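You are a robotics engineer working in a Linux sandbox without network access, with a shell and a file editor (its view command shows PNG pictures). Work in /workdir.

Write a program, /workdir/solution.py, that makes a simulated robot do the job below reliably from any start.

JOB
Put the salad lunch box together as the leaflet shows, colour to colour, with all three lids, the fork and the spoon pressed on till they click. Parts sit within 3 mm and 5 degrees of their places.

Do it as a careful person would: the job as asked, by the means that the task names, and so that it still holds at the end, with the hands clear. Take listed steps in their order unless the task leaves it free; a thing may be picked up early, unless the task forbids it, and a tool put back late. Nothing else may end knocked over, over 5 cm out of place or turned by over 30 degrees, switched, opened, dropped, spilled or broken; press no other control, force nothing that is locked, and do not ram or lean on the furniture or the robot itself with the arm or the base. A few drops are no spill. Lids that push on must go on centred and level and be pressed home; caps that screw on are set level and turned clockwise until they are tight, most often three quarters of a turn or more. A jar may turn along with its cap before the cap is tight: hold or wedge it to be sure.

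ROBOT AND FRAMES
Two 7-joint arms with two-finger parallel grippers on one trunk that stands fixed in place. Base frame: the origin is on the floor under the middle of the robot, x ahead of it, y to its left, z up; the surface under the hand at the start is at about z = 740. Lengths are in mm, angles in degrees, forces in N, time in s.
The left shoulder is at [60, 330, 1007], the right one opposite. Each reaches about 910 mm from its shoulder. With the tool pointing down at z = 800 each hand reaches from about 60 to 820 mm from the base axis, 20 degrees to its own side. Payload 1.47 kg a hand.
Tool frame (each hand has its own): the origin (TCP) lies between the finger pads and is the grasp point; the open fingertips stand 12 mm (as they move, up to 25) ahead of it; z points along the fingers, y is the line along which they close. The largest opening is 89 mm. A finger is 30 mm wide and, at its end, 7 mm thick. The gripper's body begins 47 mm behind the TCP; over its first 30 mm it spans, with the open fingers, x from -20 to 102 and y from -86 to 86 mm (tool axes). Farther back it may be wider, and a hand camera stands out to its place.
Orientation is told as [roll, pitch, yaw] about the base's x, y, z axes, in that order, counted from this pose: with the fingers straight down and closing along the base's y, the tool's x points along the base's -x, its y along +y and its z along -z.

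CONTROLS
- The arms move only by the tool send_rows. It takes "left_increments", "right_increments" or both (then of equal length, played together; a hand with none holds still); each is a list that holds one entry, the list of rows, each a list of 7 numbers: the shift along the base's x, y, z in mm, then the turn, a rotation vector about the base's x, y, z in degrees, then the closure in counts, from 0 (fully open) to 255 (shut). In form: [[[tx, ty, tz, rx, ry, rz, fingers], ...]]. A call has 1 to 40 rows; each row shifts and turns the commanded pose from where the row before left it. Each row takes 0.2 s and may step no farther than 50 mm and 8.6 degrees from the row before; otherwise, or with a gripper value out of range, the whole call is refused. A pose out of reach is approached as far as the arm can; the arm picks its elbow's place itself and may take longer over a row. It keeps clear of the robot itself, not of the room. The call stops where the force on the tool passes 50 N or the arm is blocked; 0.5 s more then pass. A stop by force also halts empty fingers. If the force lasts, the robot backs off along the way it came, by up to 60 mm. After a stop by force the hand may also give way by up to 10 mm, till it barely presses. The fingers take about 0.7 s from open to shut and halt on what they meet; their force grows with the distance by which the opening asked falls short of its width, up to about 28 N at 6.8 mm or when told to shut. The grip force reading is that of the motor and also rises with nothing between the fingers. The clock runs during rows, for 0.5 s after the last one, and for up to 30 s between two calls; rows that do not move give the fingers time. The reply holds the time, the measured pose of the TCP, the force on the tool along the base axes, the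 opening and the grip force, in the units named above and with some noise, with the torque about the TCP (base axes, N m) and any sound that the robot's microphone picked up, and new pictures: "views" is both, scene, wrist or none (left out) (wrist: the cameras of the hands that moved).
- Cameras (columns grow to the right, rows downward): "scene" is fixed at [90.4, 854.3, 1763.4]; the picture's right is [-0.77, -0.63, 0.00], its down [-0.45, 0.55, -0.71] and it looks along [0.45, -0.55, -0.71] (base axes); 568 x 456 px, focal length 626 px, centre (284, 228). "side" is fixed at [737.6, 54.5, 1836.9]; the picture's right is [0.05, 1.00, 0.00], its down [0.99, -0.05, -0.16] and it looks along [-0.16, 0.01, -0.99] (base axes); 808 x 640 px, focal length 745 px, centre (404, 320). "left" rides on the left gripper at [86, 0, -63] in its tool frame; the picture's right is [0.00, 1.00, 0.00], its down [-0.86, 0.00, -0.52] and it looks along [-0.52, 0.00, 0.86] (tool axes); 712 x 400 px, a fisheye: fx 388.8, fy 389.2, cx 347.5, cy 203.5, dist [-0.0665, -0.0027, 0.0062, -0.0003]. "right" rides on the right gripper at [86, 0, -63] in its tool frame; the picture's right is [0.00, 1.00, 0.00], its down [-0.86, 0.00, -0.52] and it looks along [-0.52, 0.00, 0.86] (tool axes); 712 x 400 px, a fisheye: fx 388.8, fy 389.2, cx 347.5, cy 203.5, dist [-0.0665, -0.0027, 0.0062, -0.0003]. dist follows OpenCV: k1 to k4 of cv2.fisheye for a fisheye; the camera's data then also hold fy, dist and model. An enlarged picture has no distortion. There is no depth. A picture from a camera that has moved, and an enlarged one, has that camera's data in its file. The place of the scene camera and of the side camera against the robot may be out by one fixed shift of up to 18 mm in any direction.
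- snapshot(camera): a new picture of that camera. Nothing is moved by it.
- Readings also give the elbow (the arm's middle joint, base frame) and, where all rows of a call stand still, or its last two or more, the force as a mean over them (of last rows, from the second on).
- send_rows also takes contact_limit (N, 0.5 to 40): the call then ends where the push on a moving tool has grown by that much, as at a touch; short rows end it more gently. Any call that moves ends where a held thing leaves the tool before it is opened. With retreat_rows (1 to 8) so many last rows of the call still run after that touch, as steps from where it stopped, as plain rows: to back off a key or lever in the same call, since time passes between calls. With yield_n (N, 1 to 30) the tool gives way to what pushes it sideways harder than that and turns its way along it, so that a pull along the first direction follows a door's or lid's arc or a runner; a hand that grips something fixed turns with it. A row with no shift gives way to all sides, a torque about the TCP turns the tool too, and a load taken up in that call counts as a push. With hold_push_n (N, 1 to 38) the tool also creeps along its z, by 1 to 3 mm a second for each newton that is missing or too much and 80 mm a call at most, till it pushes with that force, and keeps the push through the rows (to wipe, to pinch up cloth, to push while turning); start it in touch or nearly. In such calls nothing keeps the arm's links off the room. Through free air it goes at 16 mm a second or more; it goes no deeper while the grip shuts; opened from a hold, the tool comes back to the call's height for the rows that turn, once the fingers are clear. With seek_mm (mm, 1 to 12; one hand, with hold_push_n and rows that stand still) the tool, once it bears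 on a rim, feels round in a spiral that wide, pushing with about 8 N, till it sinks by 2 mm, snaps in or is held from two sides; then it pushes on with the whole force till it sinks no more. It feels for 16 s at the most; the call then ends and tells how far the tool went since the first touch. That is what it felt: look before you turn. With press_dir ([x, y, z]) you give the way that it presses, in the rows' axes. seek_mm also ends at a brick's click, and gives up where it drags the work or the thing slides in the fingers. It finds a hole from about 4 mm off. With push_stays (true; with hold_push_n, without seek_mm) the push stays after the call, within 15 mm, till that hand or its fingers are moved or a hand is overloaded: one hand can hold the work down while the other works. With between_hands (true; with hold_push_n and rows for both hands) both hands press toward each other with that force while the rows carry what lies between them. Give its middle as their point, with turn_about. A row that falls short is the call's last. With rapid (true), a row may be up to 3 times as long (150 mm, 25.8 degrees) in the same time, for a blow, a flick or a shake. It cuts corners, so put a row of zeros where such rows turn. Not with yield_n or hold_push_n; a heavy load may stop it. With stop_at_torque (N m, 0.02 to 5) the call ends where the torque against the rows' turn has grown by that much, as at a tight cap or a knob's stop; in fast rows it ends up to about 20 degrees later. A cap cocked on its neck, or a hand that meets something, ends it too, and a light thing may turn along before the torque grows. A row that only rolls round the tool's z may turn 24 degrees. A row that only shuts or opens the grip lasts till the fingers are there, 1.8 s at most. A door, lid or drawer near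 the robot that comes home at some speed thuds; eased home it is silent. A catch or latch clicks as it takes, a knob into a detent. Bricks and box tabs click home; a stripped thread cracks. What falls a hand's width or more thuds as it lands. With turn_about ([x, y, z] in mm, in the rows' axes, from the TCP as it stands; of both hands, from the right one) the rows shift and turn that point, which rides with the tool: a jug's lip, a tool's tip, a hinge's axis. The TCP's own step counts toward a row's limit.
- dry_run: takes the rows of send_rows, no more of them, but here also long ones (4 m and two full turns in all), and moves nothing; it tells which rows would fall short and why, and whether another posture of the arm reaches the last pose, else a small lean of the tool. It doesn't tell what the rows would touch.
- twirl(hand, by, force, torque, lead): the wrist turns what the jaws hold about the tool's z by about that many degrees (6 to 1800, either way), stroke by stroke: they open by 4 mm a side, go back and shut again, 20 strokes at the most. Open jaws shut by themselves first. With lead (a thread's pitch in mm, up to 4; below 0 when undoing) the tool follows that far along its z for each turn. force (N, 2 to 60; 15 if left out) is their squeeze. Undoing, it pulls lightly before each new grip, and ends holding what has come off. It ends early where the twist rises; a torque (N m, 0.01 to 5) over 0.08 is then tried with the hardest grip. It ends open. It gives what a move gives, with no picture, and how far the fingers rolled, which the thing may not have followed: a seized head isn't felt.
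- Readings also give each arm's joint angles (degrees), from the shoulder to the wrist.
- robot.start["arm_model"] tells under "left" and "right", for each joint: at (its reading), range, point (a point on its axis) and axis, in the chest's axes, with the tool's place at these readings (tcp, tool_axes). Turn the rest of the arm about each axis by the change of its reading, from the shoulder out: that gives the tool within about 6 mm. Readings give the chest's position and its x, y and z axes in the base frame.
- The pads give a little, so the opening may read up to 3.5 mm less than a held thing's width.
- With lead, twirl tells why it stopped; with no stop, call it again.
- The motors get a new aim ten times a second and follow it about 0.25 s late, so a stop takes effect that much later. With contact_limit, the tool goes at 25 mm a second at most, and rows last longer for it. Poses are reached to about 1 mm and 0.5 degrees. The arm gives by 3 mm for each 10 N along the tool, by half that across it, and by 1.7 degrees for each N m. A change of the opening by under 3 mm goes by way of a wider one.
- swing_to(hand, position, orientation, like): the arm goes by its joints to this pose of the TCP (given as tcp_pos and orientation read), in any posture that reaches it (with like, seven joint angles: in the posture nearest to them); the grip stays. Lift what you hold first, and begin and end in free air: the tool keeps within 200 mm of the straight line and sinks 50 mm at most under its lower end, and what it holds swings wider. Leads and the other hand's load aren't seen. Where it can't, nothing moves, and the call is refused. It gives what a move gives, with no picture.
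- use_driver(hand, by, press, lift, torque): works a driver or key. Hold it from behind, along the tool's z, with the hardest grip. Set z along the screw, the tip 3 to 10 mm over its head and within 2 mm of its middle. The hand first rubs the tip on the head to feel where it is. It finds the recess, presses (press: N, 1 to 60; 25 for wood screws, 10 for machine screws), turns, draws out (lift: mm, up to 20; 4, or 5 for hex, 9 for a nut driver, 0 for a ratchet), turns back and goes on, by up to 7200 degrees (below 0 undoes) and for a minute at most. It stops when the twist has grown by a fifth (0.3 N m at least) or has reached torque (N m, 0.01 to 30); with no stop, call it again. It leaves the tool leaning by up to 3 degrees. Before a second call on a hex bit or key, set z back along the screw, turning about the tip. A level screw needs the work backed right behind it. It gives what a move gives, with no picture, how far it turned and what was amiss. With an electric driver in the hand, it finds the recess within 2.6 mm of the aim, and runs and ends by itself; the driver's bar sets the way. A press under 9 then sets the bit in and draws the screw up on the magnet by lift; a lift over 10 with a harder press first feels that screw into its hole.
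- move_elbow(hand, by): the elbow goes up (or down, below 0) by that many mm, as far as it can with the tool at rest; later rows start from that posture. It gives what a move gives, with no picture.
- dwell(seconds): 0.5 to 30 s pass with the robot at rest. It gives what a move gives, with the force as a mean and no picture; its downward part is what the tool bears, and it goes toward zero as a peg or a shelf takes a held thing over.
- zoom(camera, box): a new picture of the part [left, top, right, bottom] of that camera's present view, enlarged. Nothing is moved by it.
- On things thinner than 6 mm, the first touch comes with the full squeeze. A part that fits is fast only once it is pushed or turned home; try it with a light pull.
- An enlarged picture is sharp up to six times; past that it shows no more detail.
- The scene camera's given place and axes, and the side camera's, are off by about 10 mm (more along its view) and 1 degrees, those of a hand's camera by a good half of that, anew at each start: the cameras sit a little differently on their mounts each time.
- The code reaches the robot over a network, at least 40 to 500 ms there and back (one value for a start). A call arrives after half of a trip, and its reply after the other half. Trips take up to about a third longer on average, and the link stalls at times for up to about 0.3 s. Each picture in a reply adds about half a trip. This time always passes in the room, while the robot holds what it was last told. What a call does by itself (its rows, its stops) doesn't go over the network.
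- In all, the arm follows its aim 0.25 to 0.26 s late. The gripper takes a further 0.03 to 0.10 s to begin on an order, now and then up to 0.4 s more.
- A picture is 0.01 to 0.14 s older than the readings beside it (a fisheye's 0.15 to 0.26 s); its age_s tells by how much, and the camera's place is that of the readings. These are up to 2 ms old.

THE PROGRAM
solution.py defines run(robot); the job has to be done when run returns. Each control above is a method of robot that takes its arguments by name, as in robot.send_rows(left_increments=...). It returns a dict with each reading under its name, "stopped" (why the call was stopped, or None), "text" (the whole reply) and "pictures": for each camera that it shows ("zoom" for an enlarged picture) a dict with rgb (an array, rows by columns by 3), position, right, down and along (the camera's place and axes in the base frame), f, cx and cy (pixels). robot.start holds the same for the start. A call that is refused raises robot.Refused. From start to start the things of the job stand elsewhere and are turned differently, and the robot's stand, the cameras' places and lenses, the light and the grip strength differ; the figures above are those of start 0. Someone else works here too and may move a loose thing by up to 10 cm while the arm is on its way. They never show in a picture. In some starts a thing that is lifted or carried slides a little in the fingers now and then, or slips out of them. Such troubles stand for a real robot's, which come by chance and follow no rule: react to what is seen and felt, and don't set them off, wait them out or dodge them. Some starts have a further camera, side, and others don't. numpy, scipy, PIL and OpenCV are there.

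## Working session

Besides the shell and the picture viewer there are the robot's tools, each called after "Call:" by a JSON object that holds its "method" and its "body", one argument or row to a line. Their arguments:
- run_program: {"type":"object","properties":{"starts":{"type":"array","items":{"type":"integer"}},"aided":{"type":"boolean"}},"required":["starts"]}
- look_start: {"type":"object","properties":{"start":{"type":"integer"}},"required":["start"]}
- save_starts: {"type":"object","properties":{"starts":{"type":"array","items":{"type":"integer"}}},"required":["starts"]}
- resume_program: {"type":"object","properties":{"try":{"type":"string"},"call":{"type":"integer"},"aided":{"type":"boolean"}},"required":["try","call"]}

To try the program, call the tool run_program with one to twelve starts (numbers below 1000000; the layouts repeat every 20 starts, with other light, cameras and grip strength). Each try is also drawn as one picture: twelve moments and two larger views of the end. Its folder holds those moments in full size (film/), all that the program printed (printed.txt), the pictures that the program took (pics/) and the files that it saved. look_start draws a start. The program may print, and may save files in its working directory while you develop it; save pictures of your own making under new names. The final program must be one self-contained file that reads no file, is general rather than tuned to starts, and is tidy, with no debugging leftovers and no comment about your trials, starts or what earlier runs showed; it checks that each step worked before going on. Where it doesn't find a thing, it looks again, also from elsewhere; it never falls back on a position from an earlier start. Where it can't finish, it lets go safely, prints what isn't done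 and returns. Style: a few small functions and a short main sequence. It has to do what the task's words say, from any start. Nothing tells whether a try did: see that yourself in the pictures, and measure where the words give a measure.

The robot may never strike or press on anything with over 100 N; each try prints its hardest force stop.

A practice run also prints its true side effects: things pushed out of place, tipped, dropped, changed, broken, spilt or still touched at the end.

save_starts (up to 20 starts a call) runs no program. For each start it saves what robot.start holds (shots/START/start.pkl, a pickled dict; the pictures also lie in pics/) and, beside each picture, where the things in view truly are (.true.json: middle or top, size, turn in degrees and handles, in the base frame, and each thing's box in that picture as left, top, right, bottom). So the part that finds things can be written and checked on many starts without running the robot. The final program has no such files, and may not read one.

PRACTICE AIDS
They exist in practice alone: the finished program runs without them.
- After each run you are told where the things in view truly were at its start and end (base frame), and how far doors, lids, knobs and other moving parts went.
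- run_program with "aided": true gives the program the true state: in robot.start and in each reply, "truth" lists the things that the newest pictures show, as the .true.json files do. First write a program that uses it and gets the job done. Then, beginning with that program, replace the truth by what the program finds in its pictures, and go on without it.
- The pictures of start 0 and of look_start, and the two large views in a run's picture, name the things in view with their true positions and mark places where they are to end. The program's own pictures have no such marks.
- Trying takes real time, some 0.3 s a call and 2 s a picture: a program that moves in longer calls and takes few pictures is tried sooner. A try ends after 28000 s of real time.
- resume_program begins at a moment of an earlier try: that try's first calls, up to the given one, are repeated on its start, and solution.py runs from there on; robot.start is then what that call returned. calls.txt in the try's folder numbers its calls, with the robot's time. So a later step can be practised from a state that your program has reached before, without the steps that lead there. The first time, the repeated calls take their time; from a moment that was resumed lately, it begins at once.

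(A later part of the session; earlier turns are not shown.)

```bash
cd /workdir; cat > /tmp/a.py <<'E'
import pickle, json, glob, numpy as np
from PIL import Image
s=pickle.load(open('shots/0/start.pkl','rb'))
for k,v in s.items():
    if k=='pictures': print(k,{c:list(p.keys()) for c,p in v.items()})
    else: print(k,v)
for i in range(20):
    T={}
    for f in glob.glob(f'shots/{i}/pics/*.true.json'):
        for t in json.load(open(f))['things']:
            T[(t['name'],tuple(t['centre']))]=t
    print(i)
    for k in sorted(T): t=T[k]; print('   ',t['name'],t['centre'],t['size'],t['yaw'],t['tilt'],t['foot_top_z'], {a:b for a,b in t.items() if a not in ('name','centre','size','yaw','tilt','foot_top_z','box')} or '')
for cam in ['side','scene']:
  for g in range(0,20,4):
    ims=[np.array(Image.open(f'shots/{i}/pics/000_{cam}.png').convert('RGB')) for i in range(g,g+4)]
    h=max(a.shape[0] for a in ims); w=max(a.shape[1] for a in ims)
    M=np.zeros((2*h,2*w,3),np.uint8)
    for j,a in enumerate(ims): M[j//2*h:j//2*h+a.shape[0],j%2*w:j%2*w+a.shape[1]]=a
    Image.fromarray(M).save(f'/tmp/m_{cam}_{g}.png')
E
python3 /tmp/a.py
```

```text
stopped None
text t: 0.0
left_tcp_pos: [352.3, 170.6, 1098.0]
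left_orientation: [0.0, 0.0, -0.1]
left_contact_force: [1.0, 0.0, -0.1]
left_ft_torque: [-0.02, -0.02, -0.01]
left_width: 88.7
left_grasp_force: 0.1
left_joint angles: [61.3, -31.2, -23.6, 121.3, -12.0, 87.7, -138.7]
left_elbow: [25.3, 437.2, 1281.7]
right_tcp_pos: [365.9, -139.0, 1100.3]
right_orientation: [0.0, 0.0, 0.0]
right_contact_force: [-0.5, 0.3, -0.3]
right_ft_torque: [-0.01, 0.0, 0.02]
right_width: 88.7
right_grasp_force: 0.0
right_joint angles: [58.3, -24.2, -20.3, 116.9, -8.2, 86.0, -139.8]
right_elbow: [35.4, -402.8, 1294.0]
chest position: [-0.1, -0.0, 1007.1]
chest axes: [[1.0, -0.0004, 0.0], [0.0004, 1.0, 0.0], [0.0, 0.0, 1.0]]
t 0.0
left_tcp_pos [352.3, 170.6, 1098.0]
left_orientation [0.0, 0.0, -0.1]
left_contact_force [1.0, 0.0, -0.1]
left_ft_torque [-0.02, -0.02, -0.01]
left_width 88.7
left_grasp_force 0.1
left_joint angles [61.3, -31.2, -23.6, 121.3, -12.0, 87.7, -138.7]
left_elbow [25.3, 437.2, 1281.7]
right_tcp_pos [365.9, -139.0, 1100.3]
right_orientation [0.0, 0.0, 0.0]
right_contact_force [-0.5, 0.3, -0.3]
right_ft_torque [-0.01, 0.0, 0.02]
right_width 88.7
right_grasp_force 0.0
right_joint angles [58.3, -24.2, -20.3, 116.9, -8.2, 86.0, -139.8]
right_elbow [35.4, -402.8, 1294.0]
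chest position [-0.1, -0.0, 1007.1]
chest axes [[1.0, -0.0004, 0.0], [0.0004, 1.0, 0.0], [0.0, 0.0, 1.0]]
pictures {'scene': ['position', 'right', 'down', 'along', 'f', 'cx', 'cy', 'age_s', 'rgb'], 'right': ['position', 'right', 'down', 'along', 'f', 'cx', 'cy', 'fy', 'dist', 'model', 'age_s', 'rgb'], 'left': ['position', 'right', 'down', 'along', 'f', 'cx', 'cy', 'fy', 'dist', 'model', 'age_s', 'rgb'], 'side': ['position', 'right', 'down', 'along', 'f', 'cx', 'cy', 'age_s', 'rgb']}
arm_model {'left': {'at': [61.31, -31.17, -23.57, 121.33, -11.95, 87.73, -138.7], 'range': [[-175.0, 175.0], [-116.0, 118.0], [-175.0, 175.0], [-3.0, 181.0], [-175.0, 175.0], [-95.0, 178.0], [-175.0, 175.0]], 'point': [[60.0, 330.0, 0.0], [60.0, 330.0, 0.0], [-12.8, 463.0, 250.7], [25.4, 437.0, 275.6], [295.2, 221.1, 337.8], [295.2, 221.1, 337.8], [352.3, 170.9, 240.8]], 'axis': [[0.0, 0.0, -1.0], [0.8772, 0.4801, 0.0], [0.2485, -0.4541, -0.8556], [0.6398, 0.7401, -0.207], [-0.7504, 0.6598, 0.0396], [0.6603, 0.751, 0.0], [-0.0001, 0.0, 1.0]], 'slides': [False, False, False, False, False, False, False], 'tcp': [352.3, 170.9, 91.0], 'tool_axes': [[-1.0, 0.0005, -0.0001], [0.0005, 1.0, 0.0], [0.0001, 0.0, -1.0]]}, 'right': {'at': [58.25, -24.22, -20.29, 116.92, -8.2, 85.99, -139.77], 'range': [[-175.0, 175.0], [-116.0, 118.0], [-175.0, 175.0], [-3.0, 181.0], [-175.0, 175.0], [-95.0, 178.0], [-175.0, 175.0]], 'point': [[60.0, -330.0, 0.0], [60.0, -330.0, 0.0], [-3.2, -432.2, 267.2], [35.9, -403.6, 287.4], [308.0, -188.1, 340.0], [308.0, -188.1, 340.0], [366.1, -139.0, 243.0]], 'axis': [[0.0, 0.0, 1.0], [-0.8504, 0.5262, 0.0], [-0.2159, -0.3489, 0.912], [-0.6313, 0.7624, 0.1422], [0.7619, 0.6439, -0.0699], [-0.6455, 0.7638, 0.0], [0.0001, 0.0001, -1.0]], 'slides': [False, False, False, False, False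, False, False], 'tcp': [366.1, -139.0, 93.2], 'tool_axes': [[-1.0, 0.0004, -0.0001], [0.0004, 1.0, 0.0001], [0.0001, 0.0001, -1.0]]}}
0
    crouton lid [461.0, -18.0, 747.0] [51.0, 51.0, 14.0] 59.0 0 [740.0, 754.0] 
    crouton pot [602.0, 228.0, 774.0] [44.0, 44.0, 44.0] 104.0 0 [752.0, 796.0] 
    drain grid [557.0, 412.0, 765.0] [124.0, 151.0, 27.0] 34.0 0 [752.0, 779.0] 
    dressing lid [429.0, 72.0, 747.0] [51.0, 51.0, 14.0] 62.0 0 [740.0, 754.0] 
    dressing pot [447.0, 238.0, 762.0] [44.0, 44.0, 44.0] -23.0 0 [740.0, 784.0] 
    freezer pack [735.0, 384.0, 761.0] [104.0, 50.0, 18.0] -160.0 0 [752.0, 770.0] 
    freezer pack [752.0, 282.0, 761.0] [104.0, 50.0, 18.0] 0.0 0 [752.0, 770.0] 
    long divider [729.0, -50.0, 778.0] [9.0, 153.0, 52.0] -90.0 3 [752.0, 804.0] 
    lunch box lid [667.0, -286.0, 767.0] [227.0, 167.0, 31.0] 152.0 0 [752.0, 783.0] 
    lunch fork [529.0, 149.0, 764.0] [145.0, 22.0, 8.0] -90.0 0 [760.0, 768.0] 
    lunch spoon [529.0, -31.0, 764.0] [145.0, 31.0, 8.0] -90.0 0 [760.0, 768.0] 
    short divider [717.0, 477.0, 778.0] [3.0, 78.0, 52.0] 0.0 0 [752.0, 804.0] 
1
    crouton lid [542.0, 169.0, 759.0] [51.0, 51.0, 14.0] 75.0 0 [752.0, 766.0] 
    crouton pot [393.0, 148.0, 762.0] [44.0, 44.0, 44.0] 64.0 0 [740.0, 784.0] 
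    drain grid [445.0, 333.0, 765.0] [124.0, 151.0, 27.0] 103.0 8 [739.0, 790.0] 
    dressing lid [384.0, -51.0, 747.0] [51.0, 51.0, 14.0] -84.0 0 [740.0, 754.0] 
    dressing pot [546.0, 507.0, 774.0] [44.0, 44.0, 44.0] -35.0 0 [752.0, 796.0] 
    freezer pack [644.0, 366.0, 761.0] [104.0, 50.0, 18.0] 161.0 0 [752.0, 770.0] 
    freezer pack [702.0, 282.0, 761.0] [104.0, 50.0, 18.0] 0.0 0 [752.0, 770.0] 
    long divider [679.0, -50.0, 778.0] [9.0, 153.0, 52.0] -90.0 3 [752.0, 804.0] 
    lunch board [617.0, 112.0, 759.0] [860.0, 330.0, 38.0] -90.0 0 [740.0, 778.0] 
    lunch box lid [642.0, -208.0, 767.0] [227.0, 167.0, 31.0] 0.0 0 [752.0, 783.0] 
    lunch fork [479.0, 149.0, 764.0] [145.0, 22.0, 8.0] -90.0 0 [760.0, 768.0] 
    lunch spoon [479.0, -31.0, 764.0] [145.0, 31.0, 8.0] -90.0 0 [760.0, 768.0] 
    lunch tub [677.0, 112.0, 785.0] [220.0, 160.0, 66.0] -90.0 0 [752.0, 818.0] 
    short divider [667.0, 477.0, 778.0] [3.0, 78.0, 52.0] 0.0 0 [752.0, 804.0] 
2
    crouton lid [484.0, 293.0, 759.0] [51.0, 51.0, 14.0] 159.0 0 [752.0, 766.0] 
    crouton pot [428.0, 159.0, 762.0] [44.0, 44.0, 44.0] -81.0 0 [740.0, 784.0] 
    drain grid [539.0, 474.0, 765.0] [124.0, 151.0, 27.0] -19.0 0 [752.0, 779.0] 
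    dressing lid [388.0, 43.0, 747.0] [51.0, 51.0, 14.0] -38.0 0 [740.0, 754.0] 
    dressing pot [710.0, 432.0, 774.0] [44.0, 44.0, 44.0] -167.0 0 [752.0, 796.0] 
    freezer pack [702.0, 282.0, 761.0] [104.0, 50.0, 18.0] 0.0 0 [752.0, 770.0] 
    freezer pack [702.0, 364.0, 761.0] [104.0, 50.0, 18.0] 0.0 0 [752.0, 770.0] 
    long divider [679.0, -50.0, 778.0] [9.0, 153.0, 52.0] -90.0 3 [752.0, 804.0] 
    lunch board [617.0, 112.0, 759.0] [860.0, 330.0, 38.0] -90.0 0 [740.0, 778.0] 
    lunch box lid [623.0, -281.0, 767.0] [227.0, 167.0, 31.0] 146.0 0 [752.0, 783.0] 
    lunch fork [479.0, 149.0, 764.0] [145.0, 22.0, 8.0] -90.0 0 [760.0, 768.0] 
    lunch spoon [479.0, -31.0, 764.0] [145.0, 31.0, 8.0] -90.0 0 [760.0, 768.0] 
    lunch tub [677.0, 112.0, 785.0] [220.0, 160.0, 66.0] -90.0 0 [752.0, 818.0] 
    short divider [667.0, 477.0, 778.0] [3.0, 78.0, 52.0] 0.0 0 [752.0, 804.0] 
3
    crouton lid [542.0, -88.0, 759.0] [51.0, 51.0, 14.0] -90.0 0 [752.0, 766.0] 
    crouton pot [412.0, 109.0, 762.0] [44.0, 44.0, 44.0] 28.0 0 [740.0, 784.0] 
    drain grid [506.0, 327.0, 765.0] [124.0, 151.0, 27.0] -175.0 0 [752.0, 779.0] 
    dressing lid [549.0, 157.0, 759.0] [51.0, 51.0, 14.0] -4.0 0 [752.0, 766.0] 
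    dressing pot [409.0, -89.0, 762.0] [44.0, 44.0, 44.0] 54.0 0 [740.0, 784.0] 
    freezer pack [702.0, 182.0, 761.0] [104.0, 50.0, 18.0] 0.0 0 [752.0, 770.0] 
    freezer pack [702.0, 264.0, 761.0] [104.0, 50.0, 18.0] 0.0 0 [752.0, 770.0] 
    long divider [679.0, -150.0, 778.0] [9.0, 153.0, 52.0] -90.0 3 [752.0, 804.0] 
    lunch board [617.0, 12.0, 759.0] [860.0, 330.0, 38.0] -90.0 0 [740.0, 778.0] 
    lunch box lid [632.0, -347.0, 767.0] [227.0, 167.0, 31.0] -32.0 0 [752.0, 783.0] 
    lunch fork [479.0, 49.0, 764.0] [145.0, 22.0, 8.0] -90.0 0 [760.0, 768.0] 
    lunch spoon [479.0, -131.0, 764.0] [145.0, 31.0, 8.0] -90.0 0 [760.0, 768.0] 
    lunch tub [677.0, 12.0, 785.0] [220.0, 160.0, 66.0] -90.0 0 [752.0, 818.0] 
    short divider [667.0, 377.0, 778.0] [3.0, 78.0, 52.0] 0.0 0 [752.0, 804.0] 
4
    crouton lid [457.0, -66.0, 747.0] [51.0, 51.0, 14.0] -85.0 0 [740.0, 754.0] 
    crouton pot [468.0, 248.0, 762.0] [44.0, 44.0, 44.0] -61.0 0 [740.0, 784.0] 
    drain grid [565.0, 406.0, 765.0] [124.0, 151.0, 27.0] 141.0 0 [752.0, 779.0] 
    dressing lid [445.0, 19.0, 747.0] [51.0, 51.0, 14.0] -128.0 0 [740.0, 754.0] 
    dressing pot [583.0, 189.0, 774.0] [44.0, 44.0, 44.0] 111.0 0 [752.0, 796.0] 
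    freezer pack [727.0, 291.0, 761.0] [104.0, 50.0, 18.0] 6.0 0 [752.0, 770.0] 
    freezer pack [752.0, 364.0, 761.0] [104.0, 50.0, 18.0] 0.0 0 [752.0, 770.0] 
    long divider [729.0, -50.0, 778.0] [9.0, 153.0, 52.0] -90.0 3 [752.0, 804.0] 
    lunch board [667.0, 112.0, 759.0] [860.0, 330.0, 38.0] -90.0 0 [740.0, 778.0] 
    lunch box lid [639.0, -282.0, 767.0] [227.0, 167.0, 31.0] 160.0 0 [752.0, 783.0] 
    lunch fork [529.0, 149.0, 764.0] [145.0, 22.0, 8.0] -90.0 0 [760.0, 768.0] 
    lunch spoon [529.0, -31.0, 764.0] [145.0, 31.0, 8.0] -90.0 0 [760.0, 768.0] 
    lunch tub [727.0, 112.0, 785.0] [220.0, 160.0, 66.0] -90.0 0 [752.0, 818.0] 
    short divider [717.0, 477.0, 778.0] [3.0, 78.0, 52.0] 0.0 0 [752.0, 804.0] 
5
    crouton lid [390.0, 51.0, 747.0] [51.0, 51.0, 14.0] 109.0 0 [740.0, 754.0] 
    crouton pot [551.0, 72.0, 774.0] [44.0, 44.0, 44.0] 7.0 0 [752.0, 796.0] 
    drain grid [488.0, 284.0, 765.0] [124.0, 151.0, 27.0] -49.0 0 [752.0, 779.0] 
    dressing lid [417.0, -155.0, 747.0] [51.0, 51.0, 14.0] -178.0 0 [740.0, 754.0] 
    dressing pot [545.0, -134.0, 774.0] [44.0, 44.0, 44.0] 112.0 0 [752.0, 796.0] 
    freezer pack [702.0, 132.0, 761.0] [104.0, 50.0, 18.0] 0.0 0 [752.0, 770.0] 
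    freezer pack [736.0, 249.0, 761.0] [104.0, 50.0, 18.0] 78.0 0 [752.0, 770.0] 
    long divider [679.0, -200.0, 778.0] [9.0, 153.0, 52.0] -90.0 3 [752.0, 804.0] 
    lunch board [617.0, -38.0, 759.0] [860.0, 330.0, 38.0] -90.0 0 [740.0, 778.0] 
    lunch box lid [641.0, -444.0, 767.0] [227.0, 167.0, 31.0] 170.0 0 [752.0, 783.0] 
    lunch fork [479.0, -1.0, 764.0] [145.0, 22.0, 8.0] -90.0 0 [760.0, 768.0] 
    lunch spoon [479.0, -181.0, 764.0] [145.0, 31.0, 8.0] -90.0 0 [760.0, 768.0] 
    lunch tub [677.0, -38.0, 785.0] [220.0, 160.0, 66.0] -90.0 0 [752.0, 818.0] 
    short divider [667.0, 327.0, 778.0] [3.0, 78.0, 52.0] 0.0 0 [752.0, 804.0] 
6
    crouton lid [592.0, 12.0, 759.0] [51.0, 51.0, 14.0] -90.0 0 [752.0, 766.0] 
    crouton pot [444.0, 193.0, 762.0] [44.0, 44.0, 44.0] 7.0 0 [740.0, 784.0] 
    drain grid [592.0, 479.0, 765.0] [124.0, 151.0, 27.0] 69.0 0 [752.0, 779.0] 
    dressing lid [592.0, 97.0, 759.0] [51.0, 51.0, 14.0] -90.0 0 [752.0, 766.0] 
    dressing pot [484.0, 293.0, 768.0] [44.0, 44.0, 44.0] 68.0 24 [736.0, 800.0] 
    freezer pack [752.0, 282.0, 761.0] [104.0, 50.0, 18.0] 0.0 0 [752.0, 770.0] 
    freezer pack [752.0, 364.0, 761.0] [104.0, 50.0, 18.0] 0.0 0 [752.0, 770.0] 
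    long divider [729.0, -53.0, 778.0] [9.0, 153.0, 52.0] -90.0 3 [752.0, 804.0] 
    lunch board [667.0, 112.0, 759.0] [860.0, 330.0, 38.0] -90.0 0 [740.0, 778.0] 
    lunch box lid [707.0, -224.0, 767.0] [227.0, 167.0, 31.0] 68.0 0 [752.0, 783.0] 
    lunch fork [529.0, 149.0, 764.0] [145.0, 22.0, 8.0] -90.0 0 [760.0, 768.0] 
    lunch spoon [529.0, -31.0, 764.0] [145.0, 31.0, 8.0] -90.0 0 [760.0, 768.0] 
    lunch tub [727.0, 112.0, 785.0] [220.0, 160.0, 66.0] -90.0 0 [752.0, 818.0] 
    short divider [717.0, 477.0, 778.0] [3.0, 78.0, 52.0] 0.0 0 [752.0, 804.0] 
7
    crouton lid [455.0, -11.0, 747.0] [51.0, 51.0, 14.0] -7.0 0 [740.0, 754.0] 
    crouton pot [606.0, 87.0, 774.0] [44.0, 44.0, 44.0] 10.0 0 [752.0, 796.0] 
    drain grid [512.0, 376.0, 765.0] [124.0, 151.0, 27.0] -87.0 0 [752.0, 779.0] 
    dressing lid [471.0, 136.0, 747.0] [51.0, 51.0, 14.0] 67.0 0 [740.0, 754.0] 
    dressing pot [473.0, 253.0, 762.0] [44.0, 44.0, 44.0] -105.0 0 [740.0, 784.0] 
    freezer pack [643.0, 544.0, 761.0] [104.0, 50.0, 18.0] -118.0 13 [739.0, 783.0] 
    freezer pack [722.0, 292.0, 761.0] [104.0, 50.0, 18.0] -87.0 0 [752.0, 770.0] 
    long divider [729.0, -50.0, 778.0] [9.0, 153.0, 52.0] -90.0 3 [752.0, 804.0] 
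    lunch box lid [621.0, -265.0, 767.0] [227.0, 167.0, 31.0] -86.0 0 [752.0, 783.0] 
    lunch fork [529.0, 149.0, 764.0] [145.0, 22.0, 8.0] -90.0 0 [760.0, 768.0] 
    lunch spoon [529.0, -31.0, 764.0] [145.0, 31.0, 8.0] -90.0 0 [760.0, 768.0] 
    short divider [717.0, 477.0, 778.0] [3.0, 78.0, 52.0] 0.0 0 [752.0, 804.0] 
8
    crouton lid [470.0, -204.0, 759.0] [51.0, 51.0, 14.0] -163.0 0 [752.0, 766.0] 
    crouton pot [406.0, -86.0, 762.0] [44.0, 44.0, 44.0] -37.0 0 [740.0, 784.0] 
    drain grid [553.0, 447.0, 765.0] [124.0, 151.0, 27.0] -75.0 0 [752.0, 779.0] 
    dressing lid [560.0, -92.0, 759.0] [51.0, 51.0, 14.0] 176.0 0 [752.0, 766.0] 
    dressing pot [407.0, 236.0, 762.0] [44.0, 44.0, 44.0] -169.0 0 [740.0, 784.0] 
    freezer pack [544.0, 255.0, 761.0] [104.0, 50.0, 18.0] -16.0 0 [752.0, 770.0] 
    freezer pack [695.0, 254.0, 761.0] [104.0, 50.0, 18.0] 52.0 0 [752.0, 770.0] 
    long divider [679.0, -100.0, 778.0] [9.0, 153.0, 52.0] -90.0 3 [752.0, 804.0] 
    lunch board [617.0, 62.0, 759.0] [860.0, 330.0, 38.0] -90.0 0 [740.0, 778.0] 
    lunch box lid [646.0, -353.0, 767.0] [227.0, 167.0, 31.0] -70.0 0 [752.0, 783.0] 
    lunch fork [479.0, 99.0, 764.0] [145.0, 22.0, 8.0] -90.0 0 [760.0, 768.0] 
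    lunch spoon [479.0, -81.0, 764.0] [145.0, 31.0, 8.0] -90.0 0 [760.0, 768.0] 
    lunch tub [677.0, 62.0, 785.0] [220.0, 160.0, 66.0] -90.0 0 [752.0, 818.0] 
    short divider [667.0, 427.0, 778.0] [3.0, 78.0, 52.0] 0.0 0 [752.0, 804.0] 
9
    crouton lid [435.0, -39.0, 747.0] [51.0, 51.0, 14.0] 140.0 0 [740.0, 754.0] 
    crouton pot [724.0, -208.0, 774.0] [44.0, 44.0, 44.0] -60.0 0 [752.0, 796.0] 
    drain grid [526.0, 324.0, 765.0] [124.0, 151.0, 27.0] -10.0 0 [752.0, 779.0] 
    dressing lid [478.0, 184.0, 753.0] [51.0, 51.0, 14.0] 163.0 14 [738.0, 768.0] 
    dressing pot [660.0, 323.0, 774.0] [44.0, 44.0, 44.0] 177.0 0 [752.0, 796.0] 
    freezer pack [752.0, 182.0, 761.0] [104.0, 50.0, 18.0] 0.0 0 [752.0, 770.0] 
    freezer pack [752.0, 264.0, 761.0] [104.0, 50.0, 18.0] 0.0 0 [752.0, 770.0] 
    long divider [729.0, -150.0, 778.0] [9.0, 153.0, 52.0] -90.0 3 [752.0, 804.0] 
    lunch board [667.0, 12.0, 759.0] [860.0, 330.0, 38.0] -90.0 0 [740.0, 778.0] 
    lunch box lid [697.0, -390.0, 767.0] [227.0, 167.0, 31.0] 12.0 0 [752.0, 783.0] 
    lunch fork [529.0, 49.0, 764.0] [145.0, 22.0, 8.0] -90.0 0 [760.0, 768.0] 
    lunch spoon [529.0, -131.0, 764.0] [145.0, 31.0, 8.0] -90.0 0 [760.0, 768.0] 
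    lunch tub [727.0, 12.0, 785.0] [220.0, 160.0, 66.0] -90.0 0 [752.0, 818.0] 
    short divider [717.0, 377.0, 778.0] [3.0, 78.0, 52.0] 0.0 0 [752.0, 804.0] 
10
    crouton lid [408.0, 0.0, 747.0] [51.0, 51.0, 14.0] 120.0 0 [740.0, 754.0] 
    crouton pot [415.0, 198.0, 762.0] [44.0, 44.0, 44.0] -176.0 0 [740.0, 784.0] 
    drain grid [434.0, 318.0, 763.0] [124.0, 151.0, 27.0] 172.0 8 [740.0, 787.0] 
    dressing lid [549.0, 308.0, 759.0] [51.0, 51.0, 14.0] -4.0 0 [752.0, 766.0] 
    dressing pot [590.0, 531.0, 774.0] [44.0, 44.0, 44.0] -152.0 0 [752.0, 796.0] 
    freezer pack [702.0, 282.0, 761.0] [104.0, 50.0, 18.0] 0.0 0 [752.0, 770.0] 
    freezer pack [725.0, 459.0, 761.0] [104.0, 50.0, 18.0] 105.0 0 [752.0, 770.0] 
    long divider [679.0, -49.0, 778.0] [9.0, 153.0, 52.0] -90.0 3 [752.0, 804.0] 
    lunch board [617.0, 112.0, 759.0] [860.0, 330.0, 38.0] -90.0 0 [740.0, 778.0] 
    lunch box lid [632.0, -286.0, 767.0] [227.0, 167.0, 31.0] -140.0 0 [752.0, 783.0] 
    lunch fork [479.0, 149.0, 764.0] [145.0, 22.0, 8.0] -90.0 0 [760.0, 768.0] 
    lunch spoon [479.0, -30.0, 764.0] [145.0, 31.0, 8.0] -90.0 0 [760.0, 768.0] 
    lunch tub [677.0, 112.0, 785.0] [220.0, 160.0, 66.0] -90.0 0 [752.0, 818.0] 
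    short divider [667.0, 477.0, 778.0] [3.0, 78.0, 52.0] 0.0 0 [752.0, 804.0] 
11
    crouton lid [439.0, -42.0, 747.0] [51.0, 51.0, 14.0] 93.0 0 [740.0, 754.0] 
    crouton pot [596.0, -221.0, 774.0] [44.0, 44.0, 44.0] 123.0 0 [752.0, 796.0] 
    drain grid [554.0, 343.0, 765.0] [124.0, 151.0, 27.0] -94.0 0 [752.0, 779.0] 
    dressing lid [460.0, -198.0, 747.0] [51.0, 51.0, 14.0] -29.0 0 [740.0, 754.0] 
    dressing pot [634.0, 188.0, 774.0] [44.0, 44.0, 44.0] -65.0 0 [752.0, 796.0] 
    freezer pack [490.0, 229.0, 759.0] [104.0, 50.0, 18.0] -9.0 11 [739.0, 778.0] 
    freezer pack [764.0, 302.0, 761.0] [104.0, 50.0, 18.0] -92.0 0 [752.0, 770.0] 
    long divider [729.0, -150.0, 778.0] [9.0, 153.0, 52.0] -90.0 3 [752.0, 804.0] 
    lunch board [667.0, 12.0, 759.0] [860.0, 330.0, 38.0] -90.0 0 [740.0, 778.0] 
    lunch box lid [727.0, -393.0, 767.0] [227.0, 167.0, 31.0] -80.0 0 [752.0, 783.0] 
    lunch fork [529.0, 49.0, 764.0] [145.0, 22.0, 8.0] -90.0 0 [760.0, 768.0] 
    lunch spoon [529.0, -131.0, 764.0] [145.0, 31.0, 8.0] -90.0 0 [760.0, 768.0] 
    lunch tub [727.0, 12.0, 785.0] [220.0, 160.0, 66.0] -90.0 0 [752.0, 818.0] 
    short divider [717.0, 377.0, 778.0] [3.0, 78.0, 52.0] 0.0 0 [752.0, 804.0] 
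12
    crouton lid [399.0, -43.0, 747.0] [51.0, 51.0, 14.0] -49.0 0 [740.0, 754.0] 
    crouton pot [416.0, 68.0, 762.0] [44.0, 44.0, 44.0] -27.0 0 [740.0, 784.0] 
    drain grid [540.0, 429.0, 765.0] [124.0, 151.0, 27.0] -131.0 0 [752.0, 779.0] 
    dressing lid [554.0, 96.0, 759.0] [51.0, 51.0, 14.0] -170.0 0 [752.0, 766.0] 
    dressing pot [426.0, 192.0, 762.0] [44.0, 44.0, 44.0] -163.0 0 [740.0, 784.0] 
    freezer pack [555.0, 287.0, 761.0] [104.0, 50.0, 18.0] 9.0 0 [752.0, 770.0] 
    freezer pack [702.0, 282.0, 761.0] [104.0, 50.0, 18.0] 0.0 0 [752.0, 770.0] 
    long divider [679.0, -50.0, 778.0] [9.0, 153.0, 52.0] -90.0 3 [752.0, 804.0] 
    lunch board [617.0, 112.0, 759.0] [860.0, 330.0, 38.0] -90.0 0 [740.0, 778.0] 
    lunch box lid [637.0, -235.0, 767.0] [227.0, 167.0, 31.0] 111.0 0 [752.0, 783.0] 
    lunch fork [479.0, 149.0, 764.0] [145.0, 22.0, 8.0] -90.0 0 [760.0, 768.0] 
    lunch spoon [479.0, -31.0, 764.0] [145.0, 31.0, 8.0] -90.0 0 [760.0, 768.0] 
    lunch tub [677.0, 112.0, 785.0] [220.0, 160.0, 66.0] -90.0 0 [752.0, 818.0] 
    short divider [667.0, 477.0, 778.0] [3.0, 78.0, 52.0] 0.0 0 [752.0, 804.0] 
13
    crouton lid [592.0, -389.0, 759.0] [51.0, 51.0, 14.0] 152.0 0 [752.0, 766.0] 
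    crouton pot [450.0, 45.0, 762.0] [44.0, 44.0, 44.0] -61.0 0 [740.0, 784.0] 
    drain grid [570.0, 286.0, 765.0] [124.0, 151.0, 27.0] 38.0 0 [752.0, 779.0] 
    dressing lid [452.0, -54.0, 747.0] [51.0, 51.0, 14.0] -139.0 0 [740.0, 754.0] 
    dressing pot [606.0, 133.0, 774.0] [44.0, 44.0, 44.0] 25.0 0 [752.0, 796.0] 
    freezer pack [733.0, 223.0, 761.0] [104.0, 50.0, 18.0] -14.0 0 [752.0, 770.0] 
    freezer pack [752.0, 132.0, 761.0] [104.0, 50.0, 18.0] 0.0 0 [752.0, 770.0] 
    long divider [729.0, -200.0, 778.0] [9.0, 153.0, 52.0] -90.0 3 [752.0, 804.0] 
    lunch board [667.0, -38.0, 759.0] [860.0, 330.0, 38.0] -90.0 0 [740.0, 778.0] 
    lunch box lid [725.0, -369.0, 767.0] [227.0, 167.0, 31.0] 91.0 0 [752.0, 783.0] 
    lunch fork [529.0, -1.0, 764.0] [145.0, 22.0, 8.0] -90.0 0 [760.0, 768.0] 
    lunch spoon [529.0, -181.0, 764.0] [145.0, 31.0, 8.0] -90.0 0 [760.0, 768.0] 
    lunch tub [727.0, -38.0, 785.0] [220.0, 160.0, 66.0] -90.0 0 [752.0, 818.0] 
    short divider [717.0, 327.0, 778.0] [3.0, 78.0, 52.0] 0.0 0 [752.0, 804.0] 
14
    crouton lid [544.0, 304.0, 759.0] [51.0, 51.0, 14.0] -117.0 0 [752.0, 766.0] 
    crouton pot [400.0, 238.0, 762.0] [44.0, 44.0, 44.0] 32.0 0 [740.0, 784.0] 
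    drain grid [494.0, 512.0, 765.0] [124.0, 151.0, 27.0] -170.0 0 [752.0, 779.0] 
    dressing lid [545.0, 73.0, 759.0] [51.0, 51.0, 14.0] 173.0 0 [752.0, 766.0] 
    dressing pot [548.0, -33.0, 774.0] [44.0, 44.0, 44.0] -169.0 0 [752.0, 796.0] 
    freezer pack [638.0, 417.0, 761.0] [104.0, 50.0, 18.0] -19.0 0 [752.0, 770.0] 
    freezer pack [692.0, 325.0, 761.0] [104.0, 50.0, 18.0] 177.0 0 [752.0, 770.0] 
    long divider [679.0, 1.0, 778.0] [9.0, 153.0, 52.0] -90.0 3 [752.0, 804.0] 
    lunch board [617.0, 162.0, 759.0] [860.0, 330.0, 38.0] -90.0 0 [740.0, 778.0] 
    lunch box lid [623.0, -224.0, 767.0] [227.0, 167.0, 31.0] 109.0 0 [752.0, 783.0] 
    lunch fork [479.0, 199.0, 764.0] [145.0, 22.0, 8.0] -90.0 0 [760.0, 768.0] 
    lunch spoon [479.0, 20.0, 764.0] [145.0, 31.0, 8.0] -90.0 0 [760.0, 768.0] 
    lunch tub [677.0, 162.0, 785.0] [220.0, 160.0, 66.0] -90.0 0 [752.0, 818.0] 
    short divider [667.0, 527.0, 778.0] [3.0, 78.0, 52.0] 0.0 0 [752.0, 804.0] 
15
    crouton lid [395.0, 53.0, 747.0] [51.0, 51.0, 14.0] -40.0 0 [740.0, 754.0] 
    crouton pot [544.0, 50.0, 774.0] [44.0, 44.0, 44.0] -82.0 0 [752.0, 796.0] 
    drain grid [455.0, 269.0, 765.0] [124.0, 151.0, 27.0] -151.0 0 [752.0, 779.0] 
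    dressing lid [398.0, -135.0, 747.0] [51.0, 51.0, 14.0] -46.0 0 [740.0, 754.0] 
    dressing pot [516.0, 123.0, 774.0] [44.0, 44.0, 44.0] 93.0 0 [752.0, 796.0] 
    freezer pack [702.0, 132.0, 761.0] [104.0, 50.0, 18.0] 0.0 0 [752.0, 770.0] 
    freezer pack [702.0, 214.0, 761.0] [104.0, 50.0, 18.0] 0.0 0 [752.0, 770.0] 
    long divider [679.0, -200.0, 778.0] [9.0, 153.0, 52.0] -90.0 3 [752.0, 804.0] 
    lunch board [617.0, -38.0, 759.0] [860.0, 330.0, 38.0] -90.0 0 [740.0, 778.0] 
    lunch box lid [645.0, -436.0, 767.0] [227.0, 167.0, 31.0] -54.0 0 [752.0, 783.0] 
    lunch fork [479.0, -1.0, 764.0] [145.0, 22.0, 8.0] -90.0 0 [760.0, 768.0] 
    lunch spoon [479.0, -181.0, 764.0] [145.0, 31.0, 8.0] -90.0 0 [760.0, 768.0] 
    lunch tub [677.0, -38.0, 785.0] [220.0, 160.0, 66.0] -90.0 0 [752.0, 818.0] 
    short divider [667.0, 327.0, 778.0] [3.0, 78.0, 52.0] 0.0 0 [752.0, 804.0] 
16
    crouton lid [412.0, -144.0, 747.0] [51.0, 51.0, 14.0] -120.0 0 [740.0, 754.0] 
    crouton pot [396.0, -60.0, 762.0] [44.0, 44.0, 44.0] 127.0 0 [740.0, 784.0] 
    drain grid [541.0, 387.0, 765.0] [124.0, 151.0, 27.0] 70.0 0 [752.0, 779.0] 
    dressing lid [435.0, 227.0, 754.0] [51.0, 51.0, 14.0] -78.0 17 [738.0, 770.0] 
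    dressing pot [540.0, 195.0, 774.0] [44.0, 44.0, 44.0] 149.0 0 [752.0, 796.0] 
    freezer pack [702.0, 232.0, 761.0] [104.0, 50.0, 18.0] 0.0 0 [752.0, 770.0] 
    freezer pack [705.0, 332.0, 761.0] [104.0, 50.0, 18.0] 0.0 0 [752.0, 770.0] 
    long divider [679.0, -100.0, 778.0] [9.0, 153.0, 52.0] -90.0 3 [752.0, 804.0] 
    lunch board [617.0, 62.0, 759.0] [860.0, 330.0, 38.0] -90.0 0 [740.0, 778.0] 
    lunch box lid [626.0, -329.0, 767.0] [227.0, 167.0, 31.0] 67.0 0 [752.0, 783.0] 
    lunch fork [479.0, 99.0, 764.0] [145.0, 22.0, 8.0] -90.0 0 [760.0, 768.0] 
    lunch spoon [479.0, -81.0, 764.0] [145.0, 31.0, 8.0] -90.0 0 [760.0, 768.0] 
    short divider [667.0, 427.0, 778.0] [3.0, 78.0, 52.0] 0.0 0 [752.0, 804.0] 
17
    crouton lid [543.0, -40.0, 759.0] [51.0, 51.0, 14.0] 1.0 0 [752.0, 766.0] 
    crouton pot [532.0, 191.0, 774.0] [44.0, 44.0, 44.0] -14.0 0 [752.0, 796.0] 
    drain grid [464.0, 402.0, 765.0] [124.0, 151.0, 27.0] 168.0 0 [752.0, 779.0] 
    dressing lid [396.0, 154.0, 747.0] [51.0, 51.0, 14.0] 59.0 0 [740.0, 754.0] 
    dressing pot [597.0, 367.0, 774.0] [44.0, 44.0, 44.0] -170.0 0 [752.0, 796.0] 
    freezer pack [608.0, 535.0, 761.0] [104.0, 50.0, 18.0] -68.0 0 [752.0, 770.0] 
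    freezer pack [702.0, 282.0, 761.0] [104.0, 50.0, 18.0] 0.0 0 [752.0, 770.0] 
    long divider [679.0, -49.0, 778.0] [9.0, 153.0, 52.0] -90.0 3 [752.0, 804.0] 
    lunch board [617.0, 112.0, 759.0] [860.0, 330.0, 38.0] -90.0 0 [740.0, 778.0] 
    lunch box lid [645.0, -279.0, 767.0] [227.0, 167.0, 31.0] 2.0 0 [752.0, 783.0] 
    lunch fork [479.0, 149.0, 764.0] [145.0, 22.0, 8.0] -90.0 0 [760.0, 768.0] 
    lunch spoon [479.0, -30.0, 764.0] [145.0, 31.0, 8.0] -90.0 0 [760.0, 768.0] 
    lunch tub [677.0, 112.0, 785.0] [220.0, 160.0, 66.0] -90.0 0 [752.0, 818.0] 
    short divider [667.0, 477.0, 778.0] [3.0, 78.0, 52.0] 0.0 0 [752.0, 804.0] 
18
    crouton lid [398.0, 50.0, 747.0] [51.0, 51.0, 14.0] -167.0 0 [740.0, 754.0] 
    crouton pot [551.0, -114.0, 774.0] [44.0, 44.0, 44.0] 10.0 0 [752.0, 796.0] 
    drain grid [516.0, 439.0, 765.0] [124.0, 151.0, 27.0] 132.0 0 [752.0, 779.0] 
    dressing lid [539.0, 266.0, 759.0] [51.0, 51.0, 14.0] 47.0 0 [752.0, 766.0] 
    dressing pot [384.0, 137.0, 762.0] [44.0, 44.0, 44.0] -103.0 0 [740.0, 784.0] 
    freezer pack [702.0, 232.0, 761.0] [104.0, 50.0, 18.0] 0.0 0 [752.0, 770.0] 
    freezer pack [730.0, 425.0, 761.0] [104.0, 50.0, 18.0] -82.0 0 [752.0, 770.0] 
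    long divider [679.0, -100.0, 778.0] [9.0, 153.0, 52.0] -90.0 3 [752.0, 804.0] 
    lunch board [617.0, 62.0, 759.0] [860.0, 330.0, 38.0] -90.0 0 [740.0, 778.0] 
    lunch box lid [605.0, -303.0, 767.0] [227.0, 167.0, 31.0] 144.0 0 [752.0, 783.0] 
    lunch fork [479.0, 99.0, 764.0] [145.0, 22.0, 8.0] -90.0 0 [760.0, 768.0] 
    lunch spoon [479.0, -81.0, 764.0] [145.0, 31.0, 8.0] -90.0 0 [760.0, 768.0] 
    lunch tub [677.0, 62.0, 785.0] [220.0, 160.0, 66.0] -90.0 0 [752.0, 818.0] 
    short divider [667.0, 427.0, 778.0] [3.0, 78.0, 52.0] 0.0 0 [752.0, 804.0] 
19
    crouton lid [406.0, -81.0, 747.0] [51.0, 51.0, 14.0] -67.0 0 [740.0, 754.0] 
    crouton pot [540.0, 77.0, 774.0] [44.0, 44.0, 44.0] -32.0 0 [752.0, 796.0] 
    drain grid [477.0, 395.0, 765.0] [124.0, 151.0, 27.0] 70.0 0 [752.0, 779.0] 
    dressing lid [401.0, 133.0, 747.0] [51.0, 51.0, 14.0] 162.0 0 [740.0, 754.0] 
    dressing pot [401.0, 206.0, 761.0] [44.0, 44.0, 44.0] -84.0 87 [729.0, 794.0] 
    freezer pack [634.0, 215.0, 761.0] [104.0, 50.0, 18.0] -179.0 0 [752.0, 770.0] 
    freezer pack [671.0, 299.0, 761.0] [104.0, 50.0, 18.0] -161.0 0 [752.0, 770.0] 
    long divider [679.0, -100.0, 778.0] [9.0, 153.0, 52.0] -90.0 3 [752.0, 804.0] 
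    lunch board [617.0, 62.0, 759.0] [860.0, 330.0, 38.0] -90.0 0 [740.0, 778.0] 
    lunch box lid [598.0, -326.0, 767.0] [227.0, 167.0, 31.0] 162.0 0 [752.0, 783.0] 
    lunch fork [479.0, 99.0, 764.0] [145.0, 22.0, 8.0] -90.0 0 [760.0, 768.0] 
    lunch spoon [479.0, -81.0, 764.0] [145.0, 31.0, 8.0] -90.0 0 [760.0, 768.0] 
    lunch tub [677.0, 62.0, 785.0] [220.0, 160.0, 66.0] -90.0 0 [752.0, 818.0] 
    short divider [667.0, 427.0, 778.0] [3.0, 78.0, 52.0] 0.0 0 [752.0, 804.0] 
```

View /tmp/m_side_0.png

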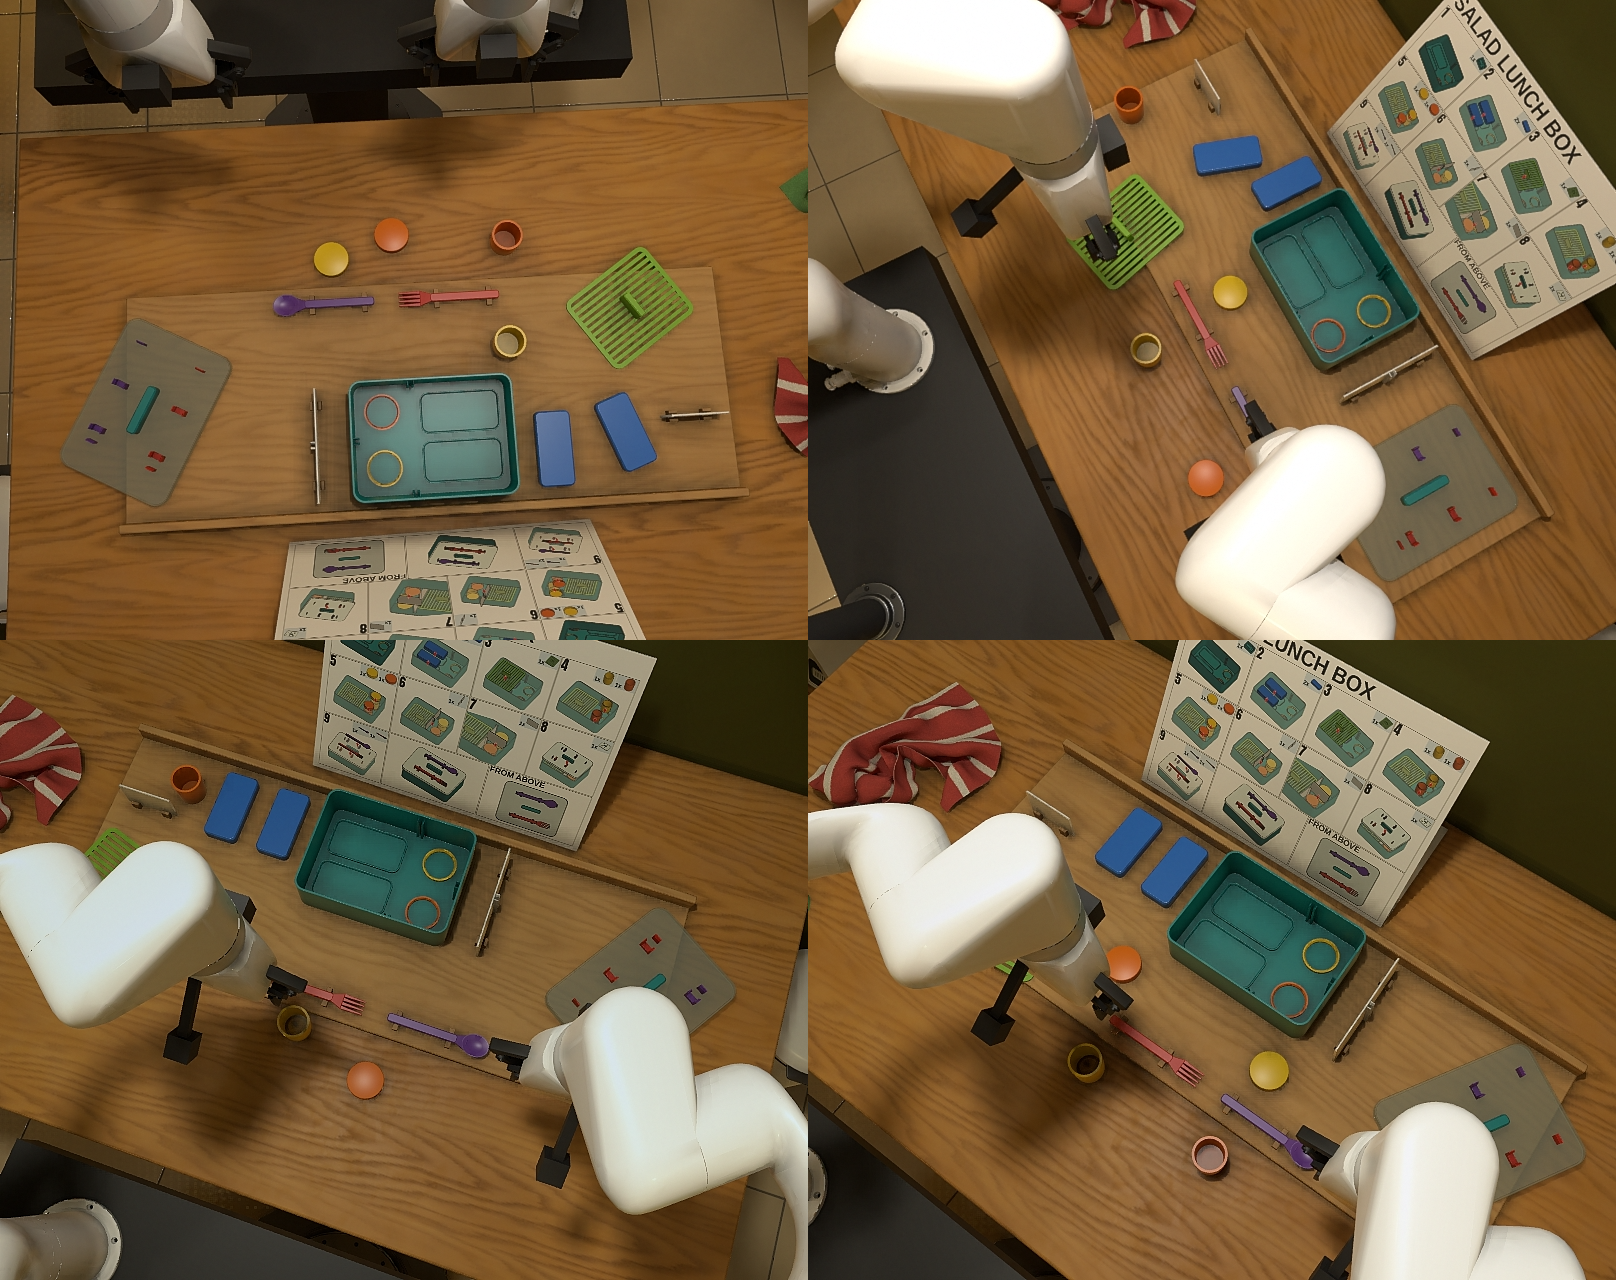

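View /tmp/m_side_16.png

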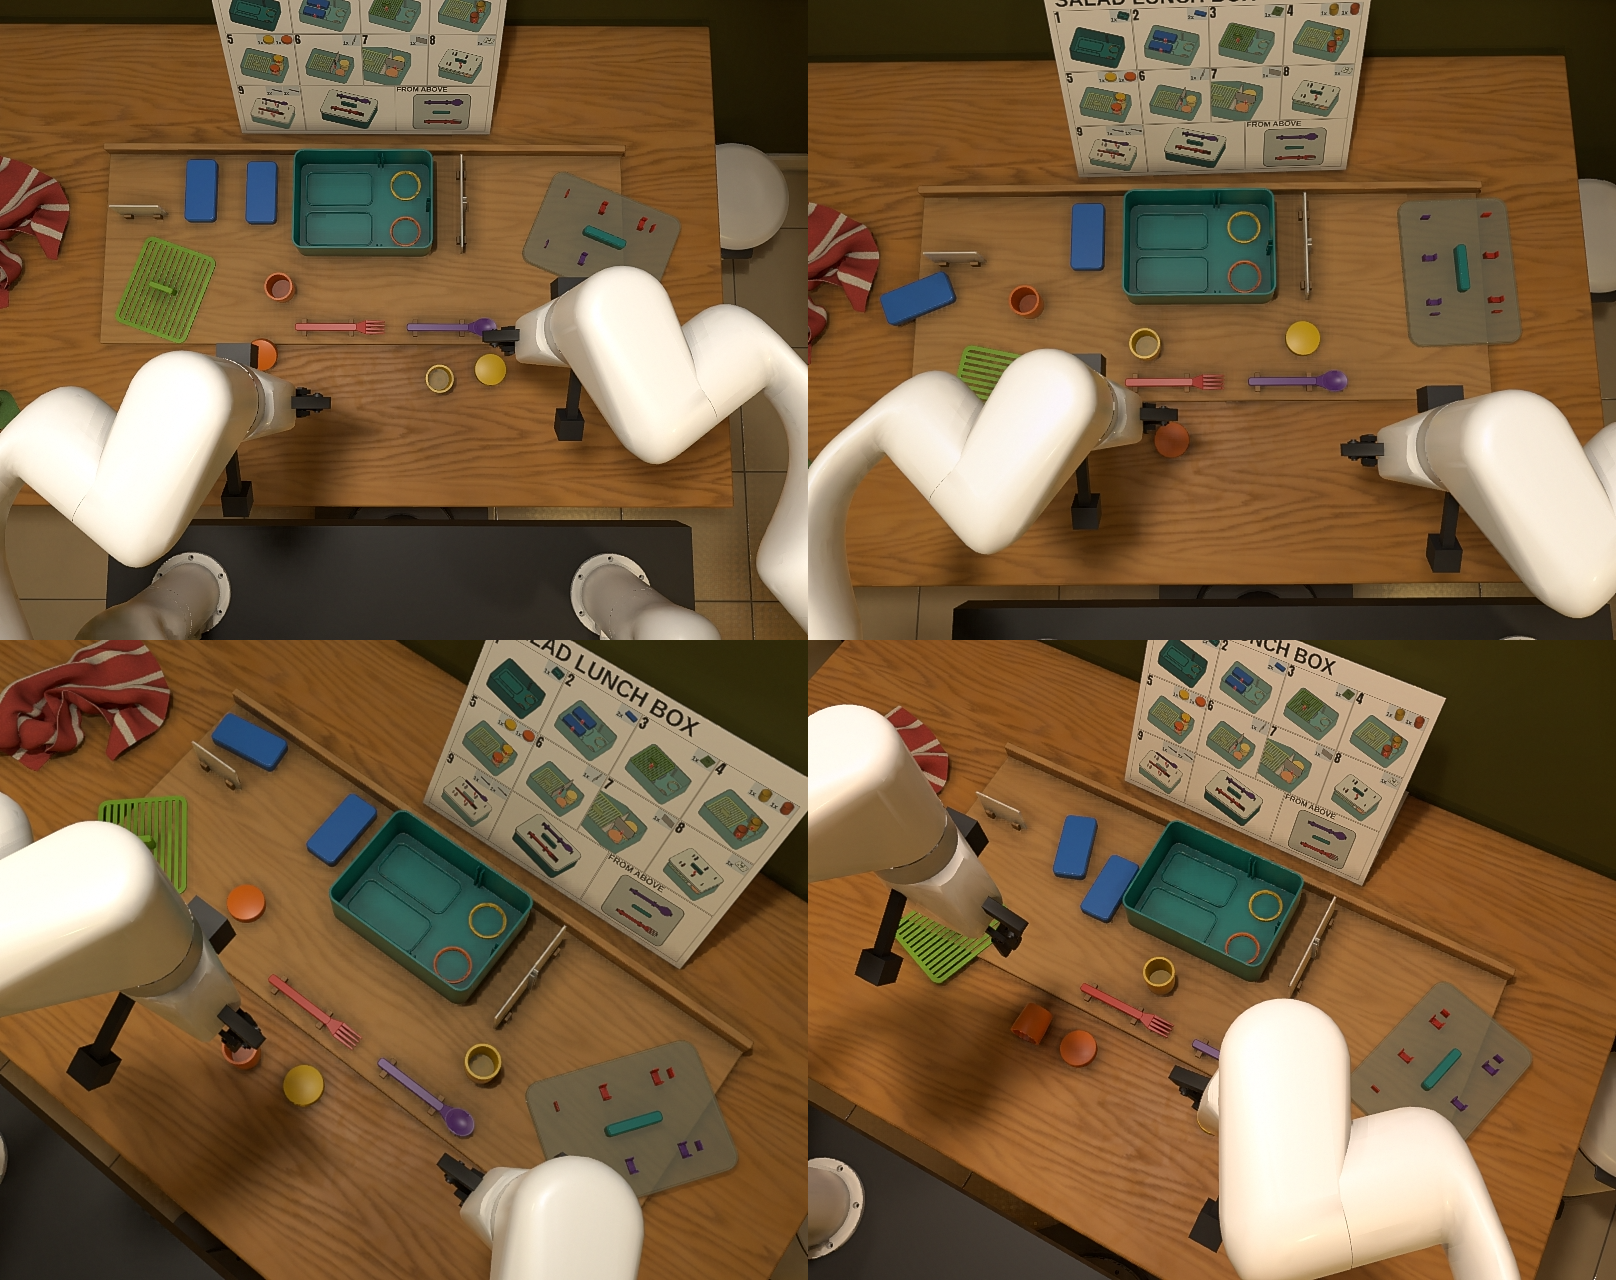

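```bash
cd /workdir; cat > solution.py <<'E'
import numpy as np, pickle, os, sys, time
from scipy.spatial.transform import Rotation as Rot
def proj(c,P):
    d=np.array(P,float)-c['position']
    return np.array([c['cx']+c['f']*d@c['right']/(d@c['along']),c['cy']+c['f']*d@c['down']/(d@c['along'])])
def run(robot):
    print(os.getcwd(), os.path.exists('/workdir/shots'), sys.version, os.cpu_count())
    print([m for m in dir(robot) if not m.startswith('_')])
    print(robot.start.get('truth'))
    r=robot.swing_to(hand='left',position=[700,112,1020],orientation=[0,-25,0]); print(r['text'])
    r=robot.snapshot(camera='left'); print(r['text']); print(r.get('truth'))
    for box in ([200,0,500,200],[200,150,500,350]):
        r=robot.zoom(camera='left',box=box); print(r['text'], {k:(v if k!='rgb' else v.shape) for k,v in r['pictures']['zoom'].items()})
    for box in ([230,0,410,120],[390,0,570,120],[230,70,410,190],[390,70,570,190],[300,175,520,320]):
        r=robot.zoom(camera='side',box=box); print(r['text'], {k:(v if k!='rgb' else v.shape) for k,v in r['pictures']['zoom'].items()})
E
```

```text
(no output)
```

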